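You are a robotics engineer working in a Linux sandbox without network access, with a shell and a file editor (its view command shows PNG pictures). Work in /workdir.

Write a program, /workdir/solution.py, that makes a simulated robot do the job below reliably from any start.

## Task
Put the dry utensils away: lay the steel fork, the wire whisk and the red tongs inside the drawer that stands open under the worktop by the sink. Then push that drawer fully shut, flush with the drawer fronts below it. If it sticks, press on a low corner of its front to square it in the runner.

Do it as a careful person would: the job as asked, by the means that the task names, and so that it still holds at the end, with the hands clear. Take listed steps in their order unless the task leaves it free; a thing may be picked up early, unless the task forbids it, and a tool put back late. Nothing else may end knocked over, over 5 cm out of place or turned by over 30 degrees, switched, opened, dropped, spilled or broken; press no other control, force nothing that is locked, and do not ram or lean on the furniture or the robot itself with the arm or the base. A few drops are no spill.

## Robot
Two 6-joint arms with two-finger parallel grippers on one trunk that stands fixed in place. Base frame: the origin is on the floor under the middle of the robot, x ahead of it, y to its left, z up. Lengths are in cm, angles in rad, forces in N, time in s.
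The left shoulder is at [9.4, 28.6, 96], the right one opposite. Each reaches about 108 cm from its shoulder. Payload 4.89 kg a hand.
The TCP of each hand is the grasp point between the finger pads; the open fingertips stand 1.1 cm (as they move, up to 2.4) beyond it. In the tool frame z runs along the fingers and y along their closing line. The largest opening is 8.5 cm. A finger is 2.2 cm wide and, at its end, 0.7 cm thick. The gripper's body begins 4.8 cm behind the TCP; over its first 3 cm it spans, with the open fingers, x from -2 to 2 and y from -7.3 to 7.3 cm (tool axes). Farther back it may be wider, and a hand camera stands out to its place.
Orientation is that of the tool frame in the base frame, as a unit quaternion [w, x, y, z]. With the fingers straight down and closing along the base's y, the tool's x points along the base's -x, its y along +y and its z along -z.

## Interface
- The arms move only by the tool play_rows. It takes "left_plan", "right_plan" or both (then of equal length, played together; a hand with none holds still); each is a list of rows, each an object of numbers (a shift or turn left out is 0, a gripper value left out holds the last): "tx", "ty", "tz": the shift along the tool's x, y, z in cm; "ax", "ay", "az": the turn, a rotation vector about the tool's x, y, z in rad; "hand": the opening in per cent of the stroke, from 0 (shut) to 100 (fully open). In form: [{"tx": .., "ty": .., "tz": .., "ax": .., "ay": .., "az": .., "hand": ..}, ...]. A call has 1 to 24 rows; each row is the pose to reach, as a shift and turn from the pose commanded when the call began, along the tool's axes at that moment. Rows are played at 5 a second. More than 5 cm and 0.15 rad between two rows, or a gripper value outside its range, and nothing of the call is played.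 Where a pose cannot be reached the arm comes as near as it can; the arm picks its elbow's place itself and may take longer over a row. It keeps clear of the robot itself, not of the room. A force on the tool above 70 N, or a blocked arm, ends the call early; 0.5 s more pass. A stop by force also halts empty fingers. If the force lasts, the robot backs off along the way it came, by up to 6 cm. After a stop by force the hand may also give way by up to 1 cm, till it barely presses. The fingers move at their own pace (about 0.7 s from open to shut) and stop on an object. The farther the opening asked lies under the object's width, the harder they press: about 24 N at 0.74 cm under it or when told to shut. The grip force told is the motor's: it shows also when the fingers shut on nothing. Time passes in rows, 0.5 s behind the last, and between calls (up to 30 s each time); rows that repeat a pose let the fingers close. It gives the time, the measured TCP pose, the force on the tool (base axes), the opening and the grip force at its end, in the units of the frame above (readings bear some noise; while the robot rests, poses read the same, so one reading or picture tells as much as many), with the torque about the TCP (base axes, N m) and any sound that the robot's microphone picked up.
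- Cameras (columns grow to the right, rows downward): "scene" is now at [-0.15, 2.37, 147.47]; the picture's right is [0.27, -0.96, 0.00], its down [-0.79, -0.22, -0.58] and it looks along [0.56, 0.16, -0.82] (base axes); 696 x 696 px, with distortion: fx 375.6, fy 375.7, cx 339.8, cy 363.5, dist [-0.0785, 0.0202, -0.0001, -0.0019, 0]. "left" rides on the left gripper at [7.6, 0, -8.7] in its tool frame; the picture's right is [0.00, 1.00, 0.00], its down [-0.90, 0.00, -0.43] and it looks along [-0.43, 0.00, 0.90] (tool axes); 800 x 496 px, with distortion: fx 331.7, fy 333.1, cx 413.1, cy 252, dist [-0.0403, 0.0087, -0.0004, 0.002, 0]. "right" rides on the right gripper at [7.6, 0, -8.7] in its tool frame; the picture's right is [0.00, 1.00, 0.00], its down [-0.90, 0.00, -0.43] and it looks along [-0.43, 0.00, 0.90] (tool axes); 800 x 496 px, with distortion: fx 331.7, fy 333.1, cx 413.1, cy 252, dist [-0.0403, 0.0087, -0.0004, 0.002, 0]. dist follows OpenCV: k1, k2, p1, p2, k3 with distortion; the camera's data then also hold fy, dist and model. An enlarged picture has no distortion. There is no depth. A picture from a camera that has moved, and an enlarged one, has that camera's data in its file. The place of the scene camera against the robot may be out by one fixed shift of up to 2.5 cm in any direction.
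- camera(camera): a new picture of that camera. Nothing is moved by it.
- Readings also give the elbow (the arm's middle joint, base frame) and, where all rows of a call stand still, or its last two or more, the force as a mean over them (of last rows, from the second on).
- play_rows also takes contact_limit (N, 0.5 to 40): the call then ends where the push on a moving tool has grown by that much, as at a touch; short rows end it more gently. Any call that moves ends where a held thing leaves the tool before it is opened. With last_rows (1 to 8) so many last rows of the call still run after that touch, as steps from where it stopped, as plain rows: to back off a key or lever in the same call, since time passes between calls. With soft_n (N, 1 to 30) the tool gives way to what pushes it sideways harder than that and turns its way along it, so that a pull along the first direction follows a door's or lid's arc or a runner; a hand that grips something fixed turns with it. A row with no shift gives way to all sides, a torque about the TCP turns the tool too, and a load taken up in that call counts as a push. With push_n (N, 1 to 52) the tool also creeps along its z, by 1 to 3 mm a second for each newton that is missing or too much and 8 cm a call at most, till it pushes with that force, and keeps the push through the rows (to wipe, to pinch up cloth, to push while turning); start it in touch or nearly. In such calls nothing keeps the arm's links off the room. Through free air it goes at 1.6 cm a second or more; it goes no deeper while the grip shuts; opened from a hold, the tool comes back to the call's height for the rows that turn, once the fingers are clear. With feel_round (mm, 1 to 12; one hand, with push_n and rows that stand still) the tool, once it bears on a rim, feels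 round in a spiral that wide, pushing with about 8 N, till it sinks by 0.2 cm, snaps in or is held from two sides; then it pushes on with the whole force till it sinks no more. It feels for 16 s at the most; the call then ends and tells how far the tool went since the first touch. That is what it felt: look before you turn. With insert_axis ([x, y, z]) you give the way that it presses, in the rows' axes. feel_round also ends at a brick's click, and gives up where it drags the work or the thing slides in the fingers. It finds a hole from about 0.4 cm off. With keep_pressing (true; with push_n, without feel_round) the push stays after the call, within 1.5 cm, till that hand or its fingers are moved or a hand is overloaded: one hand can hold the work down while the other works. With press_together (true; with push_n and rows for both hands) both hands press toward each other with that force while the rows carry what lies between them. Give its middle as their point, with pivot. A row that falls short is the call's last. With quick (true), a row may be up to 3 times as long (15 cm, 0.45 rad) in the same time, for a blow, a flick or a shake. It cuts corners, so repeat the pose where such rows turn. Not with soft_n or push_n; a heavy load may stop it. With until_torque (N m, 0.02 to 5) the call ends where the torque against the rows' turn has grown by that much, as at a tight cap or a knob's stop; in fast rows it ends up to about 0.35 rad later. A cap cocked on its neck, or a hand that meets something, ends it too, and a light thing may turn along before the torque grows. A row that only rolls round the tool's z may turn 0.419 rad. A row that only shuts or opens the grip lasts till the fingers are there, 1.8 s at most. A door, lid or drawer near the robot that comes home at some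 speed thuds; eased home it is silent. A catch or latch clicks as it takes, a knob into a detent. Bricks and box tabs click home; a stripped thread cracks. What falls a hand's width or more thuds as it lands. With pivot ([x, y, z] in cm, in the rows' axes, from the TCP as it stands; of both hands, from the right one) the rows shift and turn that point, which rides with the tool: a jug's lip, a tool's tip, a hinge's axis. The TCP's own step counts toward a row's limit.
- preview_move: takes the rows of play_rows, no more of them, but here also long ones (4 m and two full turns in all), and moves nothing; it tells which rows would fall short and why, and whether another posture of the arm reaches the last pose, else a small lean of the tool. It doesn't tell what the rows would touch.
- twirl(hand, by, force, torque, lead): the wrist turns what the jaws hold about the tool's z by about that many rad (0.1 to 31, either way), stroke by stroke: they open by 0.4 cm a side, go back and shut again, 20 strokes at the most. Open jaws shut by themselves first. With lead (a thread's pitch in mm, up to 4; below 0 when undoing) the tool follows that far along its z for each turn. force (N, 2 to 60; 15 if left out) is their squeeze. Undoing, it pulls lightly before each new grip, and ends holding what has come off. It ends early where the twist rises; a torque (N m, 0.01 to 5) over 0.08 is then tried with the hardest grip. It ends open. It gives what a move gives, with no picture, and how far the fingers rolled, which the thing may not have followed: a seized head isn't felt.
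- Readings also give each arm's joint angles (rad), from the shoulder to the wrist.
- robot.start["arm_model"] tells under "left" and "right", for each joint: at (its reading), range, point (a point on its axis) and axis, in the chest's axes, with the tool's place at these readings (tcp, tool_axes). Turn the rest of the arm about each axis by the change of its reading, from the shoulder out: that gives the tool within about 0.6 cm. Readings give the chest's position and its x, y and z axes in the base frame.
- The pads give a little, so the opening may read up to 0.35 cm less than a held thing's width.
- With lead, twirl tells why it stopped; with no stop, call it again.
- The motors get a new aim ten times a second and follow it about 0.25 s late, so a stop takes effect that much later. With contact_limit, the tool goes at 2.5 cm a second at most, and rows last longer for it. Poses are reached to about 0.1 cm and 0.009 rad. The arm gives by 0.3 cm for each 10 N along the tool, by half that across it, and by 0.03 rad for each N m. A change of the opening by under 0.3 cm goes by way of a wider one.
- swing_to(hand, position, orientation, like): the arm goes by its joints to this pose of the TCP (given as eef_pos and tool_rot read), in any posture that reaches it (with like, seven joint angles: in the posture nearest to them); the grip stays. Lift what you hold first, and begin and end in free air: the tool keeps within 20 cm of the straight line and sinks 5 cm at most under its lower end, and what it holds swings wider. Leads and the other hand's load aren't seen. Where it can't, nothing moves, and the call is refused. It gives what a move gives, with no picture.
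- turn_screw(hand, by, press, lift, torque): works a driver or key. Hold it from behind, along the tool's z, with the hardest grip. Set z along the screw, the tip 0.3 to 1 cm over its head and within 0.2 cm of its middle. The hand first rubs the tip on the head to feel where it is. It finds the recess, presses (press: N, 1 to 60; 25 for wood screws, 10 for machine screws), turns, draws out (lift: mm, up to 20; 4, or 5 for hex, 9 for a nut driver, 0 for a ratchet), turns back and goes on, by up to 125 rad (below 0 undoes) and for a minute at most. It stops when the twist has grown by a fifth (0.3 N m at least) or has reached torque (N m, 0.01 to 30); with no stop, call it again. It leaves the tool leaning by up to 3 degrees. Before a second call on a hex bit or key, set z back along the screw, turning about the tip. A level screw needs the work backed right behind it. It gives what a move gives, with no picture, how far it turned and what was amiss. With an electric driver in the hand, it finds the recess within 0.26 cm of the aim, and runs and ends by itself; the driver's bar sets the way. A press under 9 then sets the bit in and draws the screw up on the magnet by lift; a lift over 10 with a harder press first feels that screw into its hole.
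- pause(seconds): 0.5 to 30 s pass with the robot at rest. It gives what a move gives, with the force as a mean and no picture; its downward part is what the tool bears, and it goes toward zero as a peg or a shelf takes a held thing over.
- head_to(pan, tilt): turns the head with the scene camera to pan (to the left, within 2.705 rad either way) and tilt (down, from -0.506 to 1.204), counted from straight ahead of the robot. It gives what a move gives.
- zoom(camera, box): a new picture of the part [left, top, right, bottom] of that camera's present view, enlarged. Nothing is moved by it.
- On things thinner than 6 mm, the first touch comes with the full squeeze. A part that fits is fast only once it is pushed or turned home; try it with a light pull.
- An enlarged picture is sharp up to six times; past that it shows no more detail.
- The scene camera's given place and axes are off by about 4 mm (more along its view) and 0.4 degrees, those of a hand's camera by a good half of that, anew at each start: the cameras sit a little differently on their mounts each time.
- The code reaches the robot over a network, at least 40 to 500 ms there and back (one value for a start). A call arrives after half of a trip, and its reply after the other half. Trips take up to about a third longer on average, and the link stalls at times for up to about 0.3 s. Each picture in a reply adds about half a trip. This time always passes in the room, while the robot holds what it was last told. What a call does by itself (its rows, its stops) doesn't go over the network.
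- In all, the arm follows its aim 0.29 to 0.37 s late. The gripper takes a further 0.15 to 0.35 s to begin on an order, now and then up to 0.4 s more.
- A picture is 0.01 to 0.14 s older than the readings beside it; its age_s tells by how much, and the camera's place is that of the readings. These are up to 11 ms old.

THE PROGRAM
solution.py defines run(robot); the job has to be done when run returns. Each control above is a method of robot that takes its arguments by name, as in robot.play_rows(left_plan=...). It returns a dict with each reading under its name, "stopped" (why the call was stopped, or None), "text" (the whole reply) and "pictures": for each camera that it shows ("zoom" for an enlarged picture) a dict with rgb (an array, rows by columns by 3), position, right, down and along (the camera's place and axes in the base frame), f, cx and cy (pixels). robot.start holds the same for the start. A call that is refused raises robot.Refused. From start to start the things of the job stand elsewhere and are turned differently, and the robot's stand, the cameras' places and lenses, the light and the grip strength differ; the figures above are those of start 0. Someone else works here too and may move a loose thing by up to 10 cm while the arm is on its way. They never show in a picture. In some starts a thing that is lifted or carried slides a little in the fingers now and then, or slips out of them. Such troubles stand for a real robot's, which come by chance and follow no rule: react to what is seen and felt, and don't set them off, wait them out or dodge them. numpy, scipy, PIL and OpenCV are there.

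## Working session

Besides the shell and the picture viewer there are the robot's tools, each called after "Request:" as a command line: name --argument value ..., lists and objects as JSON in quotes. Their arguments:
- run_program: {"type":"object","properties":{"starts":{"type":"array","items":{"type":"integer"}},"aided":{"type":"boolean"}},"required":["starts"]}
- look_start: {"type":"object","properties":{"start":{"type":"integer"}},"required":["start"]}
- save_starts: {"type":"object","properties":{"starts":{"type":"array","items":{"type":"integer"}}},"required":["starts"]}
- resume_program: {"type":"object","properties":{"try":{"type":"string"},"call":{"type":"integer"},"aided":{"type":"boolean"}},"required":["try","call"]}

Start 0 reads:
clock: 0.0
left_eef_pos: [64.96, 43.34, 106.77]
left_tool_rot: [0.0, 0.0, 1.0, 0.0]
left_force: [-0.5, -0.3, 0.3]
left_torque: [0.0, 0.02, -0.01]
left_grip_width: 8.54
left_gripper_force: 0.1
left_joint angles: [-0.251, 0.209, 0.0, 1.531, 1.74, 1.571, -0.251]
left_elbow: [14.88, 43.49, 137.57]
right_eef_pos: [54.04, -14.85, 104.96]
right_tool_rot: [0.0, 0.0, 1.0, 0.0]
right_force: [0.4, -0.2, 0.8]
right_torque: [0.01, -0.01, 0.0]
right_grip_width: 8.5
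right_gripper_force: 0.0
right_joint angles: [0.269, 0.127, 0.0, 1.676, 1.803, 1.571, 0.269]
right_elbow: [11.1, -39.75, 138.36]
chest position: [0.01, -0.01, 96.0]
chest axes: [[1.0, 0.0, 0.0], [0.0, 1.0, 0.0], [0.0, 0.0, 1.0]]
head pan, tilt: [0.274, 0.953]
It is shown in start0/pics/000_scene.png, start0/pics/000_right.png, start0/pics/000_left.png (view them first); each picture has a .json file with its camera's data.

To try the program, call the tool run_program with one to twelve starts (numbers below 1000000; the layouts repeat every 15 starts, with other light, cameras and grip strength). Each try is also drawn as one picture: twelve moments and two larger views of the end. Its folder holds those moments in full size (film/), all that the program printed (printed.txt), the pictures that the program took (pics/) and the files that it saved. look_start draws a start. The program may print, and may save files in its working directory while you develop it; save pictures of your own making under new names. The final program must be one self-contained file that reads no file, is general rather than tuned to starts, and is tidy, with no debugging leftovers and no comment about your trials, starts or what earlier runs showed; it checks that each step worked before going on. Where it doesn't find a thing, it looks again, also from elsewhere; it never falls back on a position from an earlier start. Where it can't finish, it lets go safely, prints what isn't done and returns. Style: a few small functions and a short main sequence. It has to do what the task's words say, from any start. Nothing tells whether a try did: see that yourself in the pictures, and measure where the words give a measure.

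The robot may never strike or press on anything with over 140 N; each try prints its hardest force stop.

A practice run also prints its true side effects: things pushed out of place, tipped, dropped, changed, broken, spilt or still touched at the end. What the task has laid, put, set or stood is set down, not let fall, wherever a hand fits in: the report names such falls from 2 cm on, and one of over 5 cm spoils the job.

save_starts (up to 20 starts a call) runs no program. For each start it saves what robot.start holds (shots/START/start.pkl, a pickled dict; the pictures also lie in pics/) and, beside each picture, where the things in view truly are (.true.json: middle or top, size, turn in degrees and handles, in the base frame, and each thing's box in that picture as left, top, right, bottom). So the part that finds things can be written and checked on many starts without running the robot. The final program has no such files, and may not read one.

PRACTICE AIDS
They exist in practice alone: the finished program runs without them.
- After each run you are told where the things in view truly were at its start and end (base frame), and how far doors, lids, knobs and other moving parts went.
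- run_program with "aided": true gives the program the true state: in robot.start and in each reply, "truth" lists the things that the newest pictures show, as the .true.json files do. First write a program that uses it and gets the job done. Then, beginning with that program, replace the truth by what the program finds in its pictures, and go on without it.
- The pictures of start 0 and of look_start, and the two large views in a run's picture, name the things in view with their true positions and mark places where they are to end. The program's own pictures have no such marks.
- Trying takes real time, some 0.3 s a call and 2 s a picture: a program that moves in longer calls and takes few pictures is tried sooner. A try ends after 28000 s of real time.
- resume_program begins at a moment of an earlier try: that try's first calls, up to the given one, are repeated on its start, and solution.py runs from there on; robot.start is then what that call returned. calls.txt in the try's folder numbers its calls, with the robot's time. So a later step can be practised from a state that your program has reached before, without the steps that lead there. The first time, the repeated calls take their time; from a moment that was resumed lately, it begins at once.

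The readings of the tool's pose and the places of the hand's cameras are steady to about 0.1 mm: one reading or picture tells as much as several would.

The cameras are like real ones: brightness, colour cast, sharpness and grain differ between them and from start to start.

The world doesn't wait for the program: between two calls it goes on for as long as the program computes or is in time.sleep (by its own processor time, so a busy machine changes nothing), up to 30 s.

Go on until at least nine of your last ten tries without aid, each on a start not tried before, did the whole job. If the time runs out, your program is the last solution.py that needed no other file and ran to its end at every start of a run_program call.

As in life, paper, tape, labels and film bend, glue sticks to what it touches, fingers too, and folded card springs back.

```bash
cd /workdir; ls -laR . | head -50; cat start0/pics/*.json; nproc; python3 -V; pip list 2>/dev/null | head -50
```

```text
.:
total 16
drwxr-xr-x  4 agent agent 4096 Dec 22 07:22 .
drwxr-xr-x 22 root  root  4096 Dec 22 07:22 ..
drwxr-xr-x  2 agent agent 4096 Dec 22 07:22 pics
drwxr-xr-x  3 agent agent 4096 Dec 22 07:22 start0

./pics:
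total 8
drwxr-xr-x 2 agent agent 4096 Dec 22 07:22 .
drwxr-xr-x 4 agent agent 4096 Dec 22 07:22 ..

./start0:
total 12
drwxr-xr-x 3 agent agent 4096 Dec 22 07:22 .
drwxr-xr-x 4 agent agent 4096 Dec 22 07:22 ..
drwxr-xr-x 2 agent agent 4096 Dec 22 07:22 pics

./start0/pics:
total 1540
drwxr-xr-x 2 agent agent   4096 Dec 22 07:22 .
drwxr-xr-x 3 agent agent   4096 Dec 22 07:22 ..
-rw-r--r-- 1 agent agent    270 Jan  1  1970 000_left.json
-rw-r--r-- 1 agent agent 535502 Jan  1  1970 000_left.png
-rw-r--r-- 1 agent agent    273 Jan  1  1970 000_right.json
-rw-r--r-- 1 agent agent 412049 Jan  1  1970 000_right.png
-rw-r--r-- 1 agent agent    273 Jan  1  1970 000_scene.json
-rw-r--r-- 1 agent agent 604518 Jan  1  1970 000_scene.png
{"position": [57.42, 43.33, 115.43], "right": [-0.0005, 1.0, 0.0006], "down": [0.9031, 0.0003, 0.4294], "along": [0.4294, 0.0007, -0.9031], "f": 331.7, "cx": 413.1, "cy": 252.0, "fy": 333.1, "dist": [-0.0403, 0.0087, -0.0004, 0.002, 0], "model": "radial", "age_s": 0.05}{"position": [46.57, -14.82, 113.56], "right": [-0.0001, 1.0, 0.0008], "down": [0.9031, -0.0003, 0.4295], "along": [0.4295, 0.0008, -0.9031], "f": 331.7, "cx": 413.1, "cy": 252.0, "fy": 333.1, "dist": [-0.0403, 0.0087, -0.0004, 0.002, 0], "model": "radial", "age_s": 0.027}{"position": [-0.15, 2.37, 147.47], "right": [0.2702, -0.9628, 0.0], "down": [-0.785, -0.2203, -0.579], "along": [0.5575, 0.1565, -0.8153], "f": 375.6, "cx": 339.8, "cy": 363.5, "fy": 375.7, "dist": [-0.0785, 0.0202, -0.0001, -0.0019, 0], "model": "radial", "age_s": 0.031}2
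Python 3.13.15
```

View /workdir/start0/pics/000_scene.png

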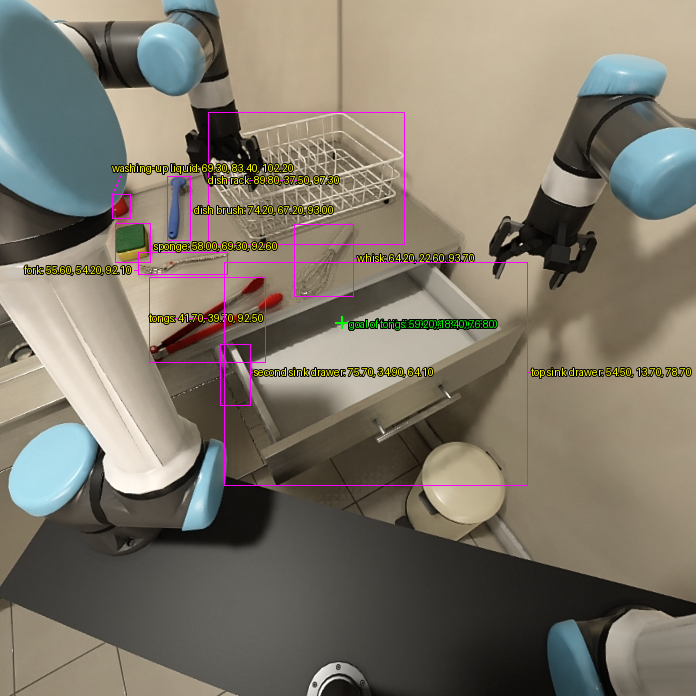

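View /workdir/start0/pics/000_right.png

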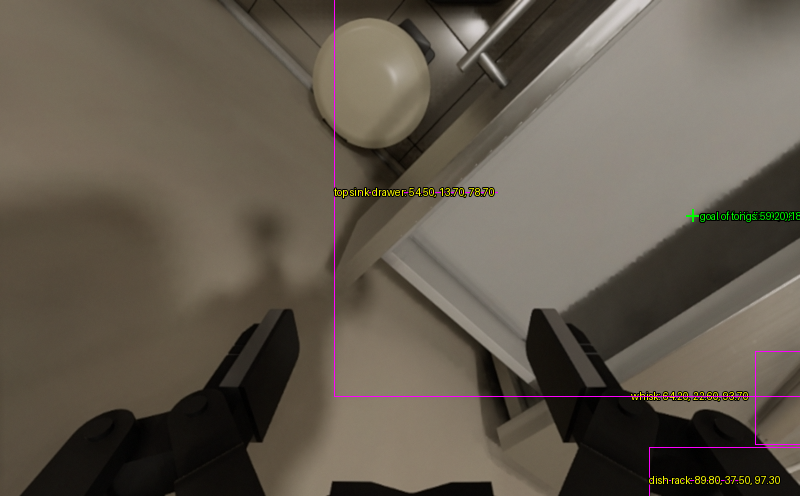

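View /workdir/start0/pics/000_left.png

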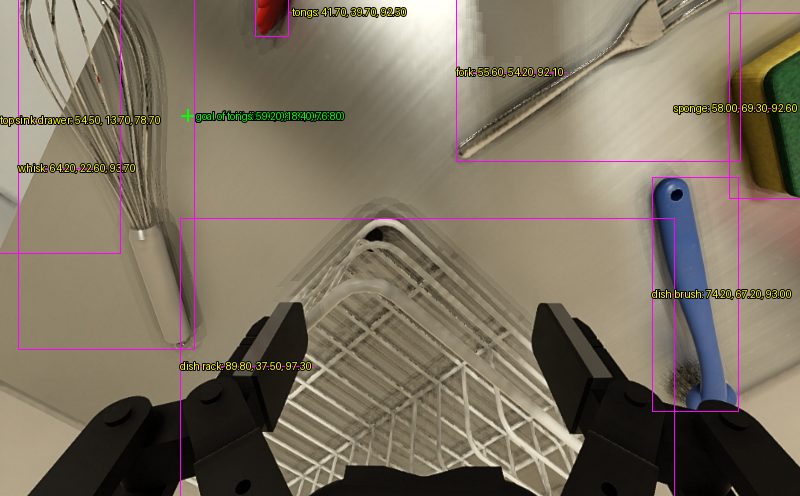

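Request:
save_starts --starts '[0,1,2,3,4,5,6,7,8,9,10,11,12,13,14,15,16,17,18,19]'

```text
shots/0: start.pkl, pics/000_scene.true.json, pics/000_right.true.json, pics/000_left.true.json
shots/1: start.pkl, pics/000_scene.true.json, pics/000_right.true.json, pics/000_left.true.json
shots/2: start.pkl, pics/000_scene.true.json, pics/000_right.true.json, pics/000_left.true.json
shots/3: start.pkl, pics/000_scene.true.json, pics/000_right.true.json, pics/000_left.true.json
shots/4: start.pkl, pics/000_scene.true.json, pics/000_right.true.json, pics/000_left.true.json
shots/5: start.pkl, pics/000_scene.true.json, pics/000_right.true.json, pics/000_left.true.json
shots/6: start.pkl, pics/000_scene.true.json, pics/000_right.true.json, pics/000_left.true.json
shots/7: start.pkl, pics/000_scene.true.json, pics/000_right.true.json, pics/000_left.true.json
shots/8: start.pkl, pics/000_scene.true.json, pics/000_right.true.json, pics/000_left.true.json
shots/9: start.pkl, pics/000_scene.true.json, pics/000_right.true.json, pics/000_left.true.json
shots/10: start.pkl, pics/000_scene.true.json, pics/000_right.true.json, pics/000_left.true.json
shots/11: start.pkl, pics/000_scene.true.json, pics/000_right.true.json, pics/000_left.true.json
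shots/12: start.pkl, pics/000_scene.true.json, pics/000_right.true.json, pics/000_left.true.json
shots/13: start.pkl, pics/000_scene.true.json, pics/000_right.true.json, pics/000_left.true.json
shots/14: start.pkl, pics/000_scene.true.json, pics/000_right.true.json, pics/000_left.true.json
shots/15: start.pkl, pics/000_scene.true.json, pics/000_right.true.json, pics/000_left.true.json
shots/16: start.pkl, pics/000_scene.true.json, pics/000_right.true.json, pics/000_left.true.json
shots/17: start.pkl, pics/000_scene.true.json, pics/000_right.true.json, pics/000_left.true.json
shots/18: start.pkl, pics/000_scene.true.json, pics/000_right.true.json, pics/000_left.true.json
shots/19: start.pkl, pics/000_scene.true.json, pics/000_right.true.json, pics/000_left.true.json
```

```bash
cd /workdir; ls -R shots | head -40; python3 -c "import cv2, scipy, numpy; print(cv2.__version__, scipy.__version__, numpy.__version__)"; free -g; python3 -c "import torch" ; python3 -c "import sklearn"; python3 -c "import matplotlib"; which gcc g++ cc
```

```text
shots:
0
1
10
11
12
13
14
15
16
17
18
19
2
3
4
5
6
7
8
9

shots/0:
pics
start.pkl

shots/0/pics:
000_left.json
000_left.png
000_left.true.json
000_right.json
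000_right.png
000_right.true.json
000_scene.json
000_scene.png
000_scene.true.json

shots/1:
pics
start.pkl
4.12.0 1.16.1 2.3.5
               total        used        free      shared  buff/cache   available
Mem:               3           0           3           0           0           3
Swap:              0           0           0Traceback (most recent call last):
  File "<string>", line 1, in <module>
    import torch
ModuleNotFoundError: No module named 'torch'
Traceback (most recent call last):
  File "<string>", line 1, in <module>
    import sklearn
ModuleNotFoundError: No module named 'sklearn'
Traceback (most recent call last):
  File "<string>", line 1, in <module>
    import matplotlib
ModuleNotFoundError: No module named 'matplotlib'
which: no gcc in (/usr/local/sbin:/usr/local/bin:/usr/sbin:/usr/bin:/sbin:/bin)
which: no g++ in (/usr/local/sbin:/usr/local/bin:/usr/sbin:/usr/bin:/sbin:/bin)
which: no cc in (/usr/local/sbin:/usr/local/bin:/usr/sbin:/usr/bin:/sbin:/bin)
```

```bash
cd /workdir; cat shots/0/pics/000_scene.true.json; echo; python3 -c "
import pickle
s=pickle.load(open('shots/0/start.pkl','rb'))
for k,v in s.items():
    if k=='pictures':
        for c,p in v.items(): print(c,{a:(b if a!='rgb' else b.shape) for a,b in p.items()})
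    else: print(k,repr(v))
"
python3 -c "
import cv2,numpy as np
for b in range(0,20,6):
    ims=[cv2.imread(f'shots/{i}/pics/000_scene.png') for i in range(b,min(b+6,20))]
    for i,m in enumerate(ims): cv2.putText(m,str(b+i),(10,30),0,1,(0,0,255),2)
    while len(ims)<6: ims.append(ims[0]*0)
    cv2.imwrite(f'pics/m{b}.png',np.vstack([np.hstack(ims[:3]),np.hstack(ims[3:])]))
"
```

```text
{"time_s": 0.0, "things": [{"name": "fork", "centre": [55.6, 54.2, 92.1], "size": [19.5, 2.5, 2.2], "yaw": 126.0, "tilt": 0, "foot_top_z": [91.0, 93.2], "handles": [[57.2, 51.9, 91.7]], "box": [138, 252, 227, 274]}, {"name": "top sink drawer inside", "top": [59.2, 18.4, 76.8], "size": [51.3, 48.6], "yaw": -45.0}, {"name": "whisk", "centre": [64.2, 22.6, 93.7], "size": [28.9, 5.6, 5.3], "yaw": 173.0, "tilt": 0, "foot_top_z": [91.0, 96.3], "handles": [[72.2, 21.8, 92.4]], "box": [294, 224, 353, 296]}, {"name": "tongs", "centre": [41.7, 39.7, 92.5], "size": [26.9, 4.5, 3.0], "yaw": -33.0, "tilt": 0, "foot_top_z": [91.0, 94.0], "handles": [[38.2, 40.2, 92.5]], "box": [149, 277, 265, 362]}, {"name": "top sink drawer", "centre": [54.5, 13.7, 78.7], "handles": [[37.2, -3.6, 80.5]], "moves": "slides", "axis": [-0.71, -0.71, 0.0], "now": 30.0, "shut_open": [0.0, 47.5], "box": [224, 262, 527, 485]}, {"name": "dish rack", "centre": [89.8, 37.5, 97.3], "size": [42.0, 32.0, 12.5], "yaw": -45.0, "tilt": 0, "foot_top_z": [91.0, 103.5], "box": [208, 112, 404, 244]}, {"name": "sponge", "centre": [58.0, 69.3, 92.6], "corners": [[59.9, 74.3, 91.3], [52.6, 69.2, 91.3], [56.0, 64.3, 92.7], [63.4, 69.4, 93.9]], "top_z": 94.2, "box": [115, 223, 150, 262]}, {"name": "dish brush", "centre": [74.2, 67.2, 93.0], "size": [25.0, 5.0, 3.9], "yaw": 25.0, "tilt": 0, "foot_top_z": [91.0, 94.9], "handles": [[68.4, 64.4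, 92.3]], "box": [167, 176, 190, 240]}, {"name": "washing-up liquid", "centre": [69.3, 83.4, 102.2], "size": [7.8, 5.0, 22.5], "yaw": -45.0, "tilt": 0, "foot_top_z": [91.0, 113.5], "box": [112, 194, 130, 218]}, {"name": "second sink drawer", "centre": [75.7, 34.9, 64.1], "handles": [[58.4, 17.6, 65.9]], "moves": "slides", "axis": [-0.71, -0.71, 0.0], "now": 0.0, "shut_open": [0.0, 47.5], "box": [220, 344, 250, 405]}]}
stopped None
text 'clock: 0.0\nleft_eef_pos: [64.96, 43.34, 106.77]\nleft_tool_rot: [0.0, 0.0, 1.0, 0.0]\nleft_force: [-0.5, -0.3, 0.3]\nleft_torque: [0.0, 0.02, -0.01]\nleft_grip_width: 8.54\nleft_gripper_force: 0.1\nleft_joint angles: [-0.251, 0.209, 0.0, 1.531, 1.74, 1.571, -0.251]\nleft_elbow: [14.88, 43.49, 137.57]\nright_eef_pos: [54.04, -14.85, 104.96]\nright_tool_rot: [0.0, 0.0, 1.0, 0.0]\nright_force: [0.4, -0.2, 0.8]\nright_torque: [0.01, -0.01, 0.0]\nright_grip_width: 8.5\nright_gripper_force: 0.0\nright_joint angles: [0.269, 0.127, 0.0, 1.676, 1.803, 1.571, 0.269]\nright_elbow: [11.1, -39.75, 138.36]\nchest position: [0.01, -0.01, 96.0]\nchest axes: [[1.0, 0.0, 0.0], [0.0, 1.0, 0.0], [0.0, 0.0, 1.0]]\nhead pan, tilt: [0.274, 0.953]'
clock 0.0
left_eef_pos [64.96, 43.34, 106.77]
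left_tool_rot [0.0, 0.0, 1.0, 0.0]
left_force [-0.5, -0.3, 0.3]
left_torque [0.0, 0.02, -0.01]
left_grip_width 8.54
left_gripper_force 0.1
left_joint angles [-0.251, 0.209, 0.0, 1.531, 1.74, 1.571, -0.251]
left_elbow [14.88, 43.49, 137.57]
right_eef_pos [54.04, -14.85, 104.96]
right_tool_rot [0.0, 0.0, 1.0, 0.0]
right_force [0.4, -0.2, 0.8]
right_torque [0.01, -0.01, 0.0]
right_grip_width 8.5
right_gripper_force 0.0
right_joint angles [0.269, 0.127, 0.0, 1.676, 1.803, 1.571, 0.269]
right_elbow [11.1, -39.75, 138.36]
chest position [0.01, -0.01, 96.0]
chest axes [[1.0, 0.0, 0.0], [0.0, 1.0, 0.0], [0.0, 0.0, 1.0]]
head pan, tilt [0.274, 0.953]
scene {'position': array([ -0.15,   2.37, 147.47]), 'right': array([ 0.2702, -0.9628,  0.    ]), 'down': array([-0.785 , -0.2203, -0.579 ]), 'along': array([ 0.5575,  0.1565, -0.8153]), 'f': 375.6, 'cx': 339.8, 'cy': 363.5, 'fy': 375.7, 'dist': array([-0.0785,  0.0202, -0.0001, -0.0019,  0.    ]), 'model': 'radial', 'age_s': 0.031, 'rgb': (696, 696, 3)}
right {'position': array([ 46.57, -14.82, 113.56]), 'right': array([-1.e-04,  1.e+00,  8.e-04]), 'down': array([ 9.031e-01, -3.000e-04,  4.295e-01]), 'along': array([ 4.295e-01,  8.000e-04, -9.031e-01]), 'f': 331.7, 'cx': 413.1, 'cy': 252.0, 'fy': 333.1, 'dist': array([-0.0403,  0.0087, -0.0004,  0.002 ,  0.    ]), 'model': 'radial', 'age_s': 0.027, 'rgb': (496, 800, 3)}
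left {'position': array([ 57.42,  43.33, 115.43]), 'right': array([-5.e-04,  1.e+00,  6.e-04]), 'down': array([9.031e-01, 3.000e-04, 4.294e-01]), 'along': array([ 4.294e-01,  7.000e-04, -9.031e-01]), 'f': 331.7, 'cx': 413.1, 'cy': 252.0, 'fy': 333.1, 'dist': array([-0.0403,  0.0087, -0.0004,  0.002 ,  0.    ]), 'model': 'radial', 'age_s': 0.05, 'rgb': (496, 800, 3)}
arm_model {'left': {'at': [-0.2522, 0.20874, 0.0, 1.53135, 1.74009, 1.57062, -0.25185], 'range': [[-2.96706, 2.96706], [-1.65806, 1.95477], [0.0, 0.0], [0.03491, 2.86234], [-1.15192, 4.76475], [-2.96706, 2.96706], [-3.05433, 3.05433]], 'point': [[6.0, 42.0, 0.0], [9.44, 28.64, 0.0], [9.44, 28.64, 0.0], [14.7, 43.52, 41.58], [52.12, 53.16, 34.97], [55.29, 40.86, 34.97], [64.97, 43.35, 24.98]], 'axis': [[0.0, 0.0, -1.0], [-0.2495, 0.9684, 0.0], [0.0, 0.0, 0.0], [-0.2495, 0.9684, 0.0], [0.2495, -0.9684, 0.0], [0.9684, 0.2495, 0.0001], [-0.0002, 0.0002, 1.0]], 'slides': [False, False, False, False, False, False, False], 'tcp': [64.98, 43.35, 10.77], 'tool_axes': [[-1.0, -0.0002, -0.0002], [-0.0002, 1.0, -0.0002], [0.0002, -0.0002, -1.0]]}, 'right': {'at': [0.26896, 0.12706, 0.0, 1.67517, 1.80223, 1.5708, 0.26896], 'range': [[-2.96706, 2.96706], [-1.65806, 1.95477], [0.0, 0.0], [0.03491, 2.86234], [-1.15192, 4.76475], [-2.96706, 2.96706], [-3.05433, 3.05433]], 'point': [[6.0, -42.0, 0.0], [2.33, -28.7, 0.0], [2.33, -28.7, 0.0], [11.01, -39.89, 42.16], [47.79, -29.76, 33.17], [44.41, -17.51, 33.17], [54.06, -14.85, 23.17]], 'axis': [[0.0, 0.0, 1.0], [-0.2657, 0.9641, 0.0], [0.0, 0.0, 0.0], [-0.2657, 0.9641, 0.0], [0.2657, -0.9641, 0.0], [-0.9641, -0.2657, 0.0], [0.0, 0.0, -1.0]], 'slides': [False, False, False, False, False, False, False], 'tcp': [54.06, -14.85, 8.96], 'tool_axes': [[-1.0, 0.0, 0.0], [0.0, 1.0, 0.0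], [0.0, 0.0, -1.0]]}}
```

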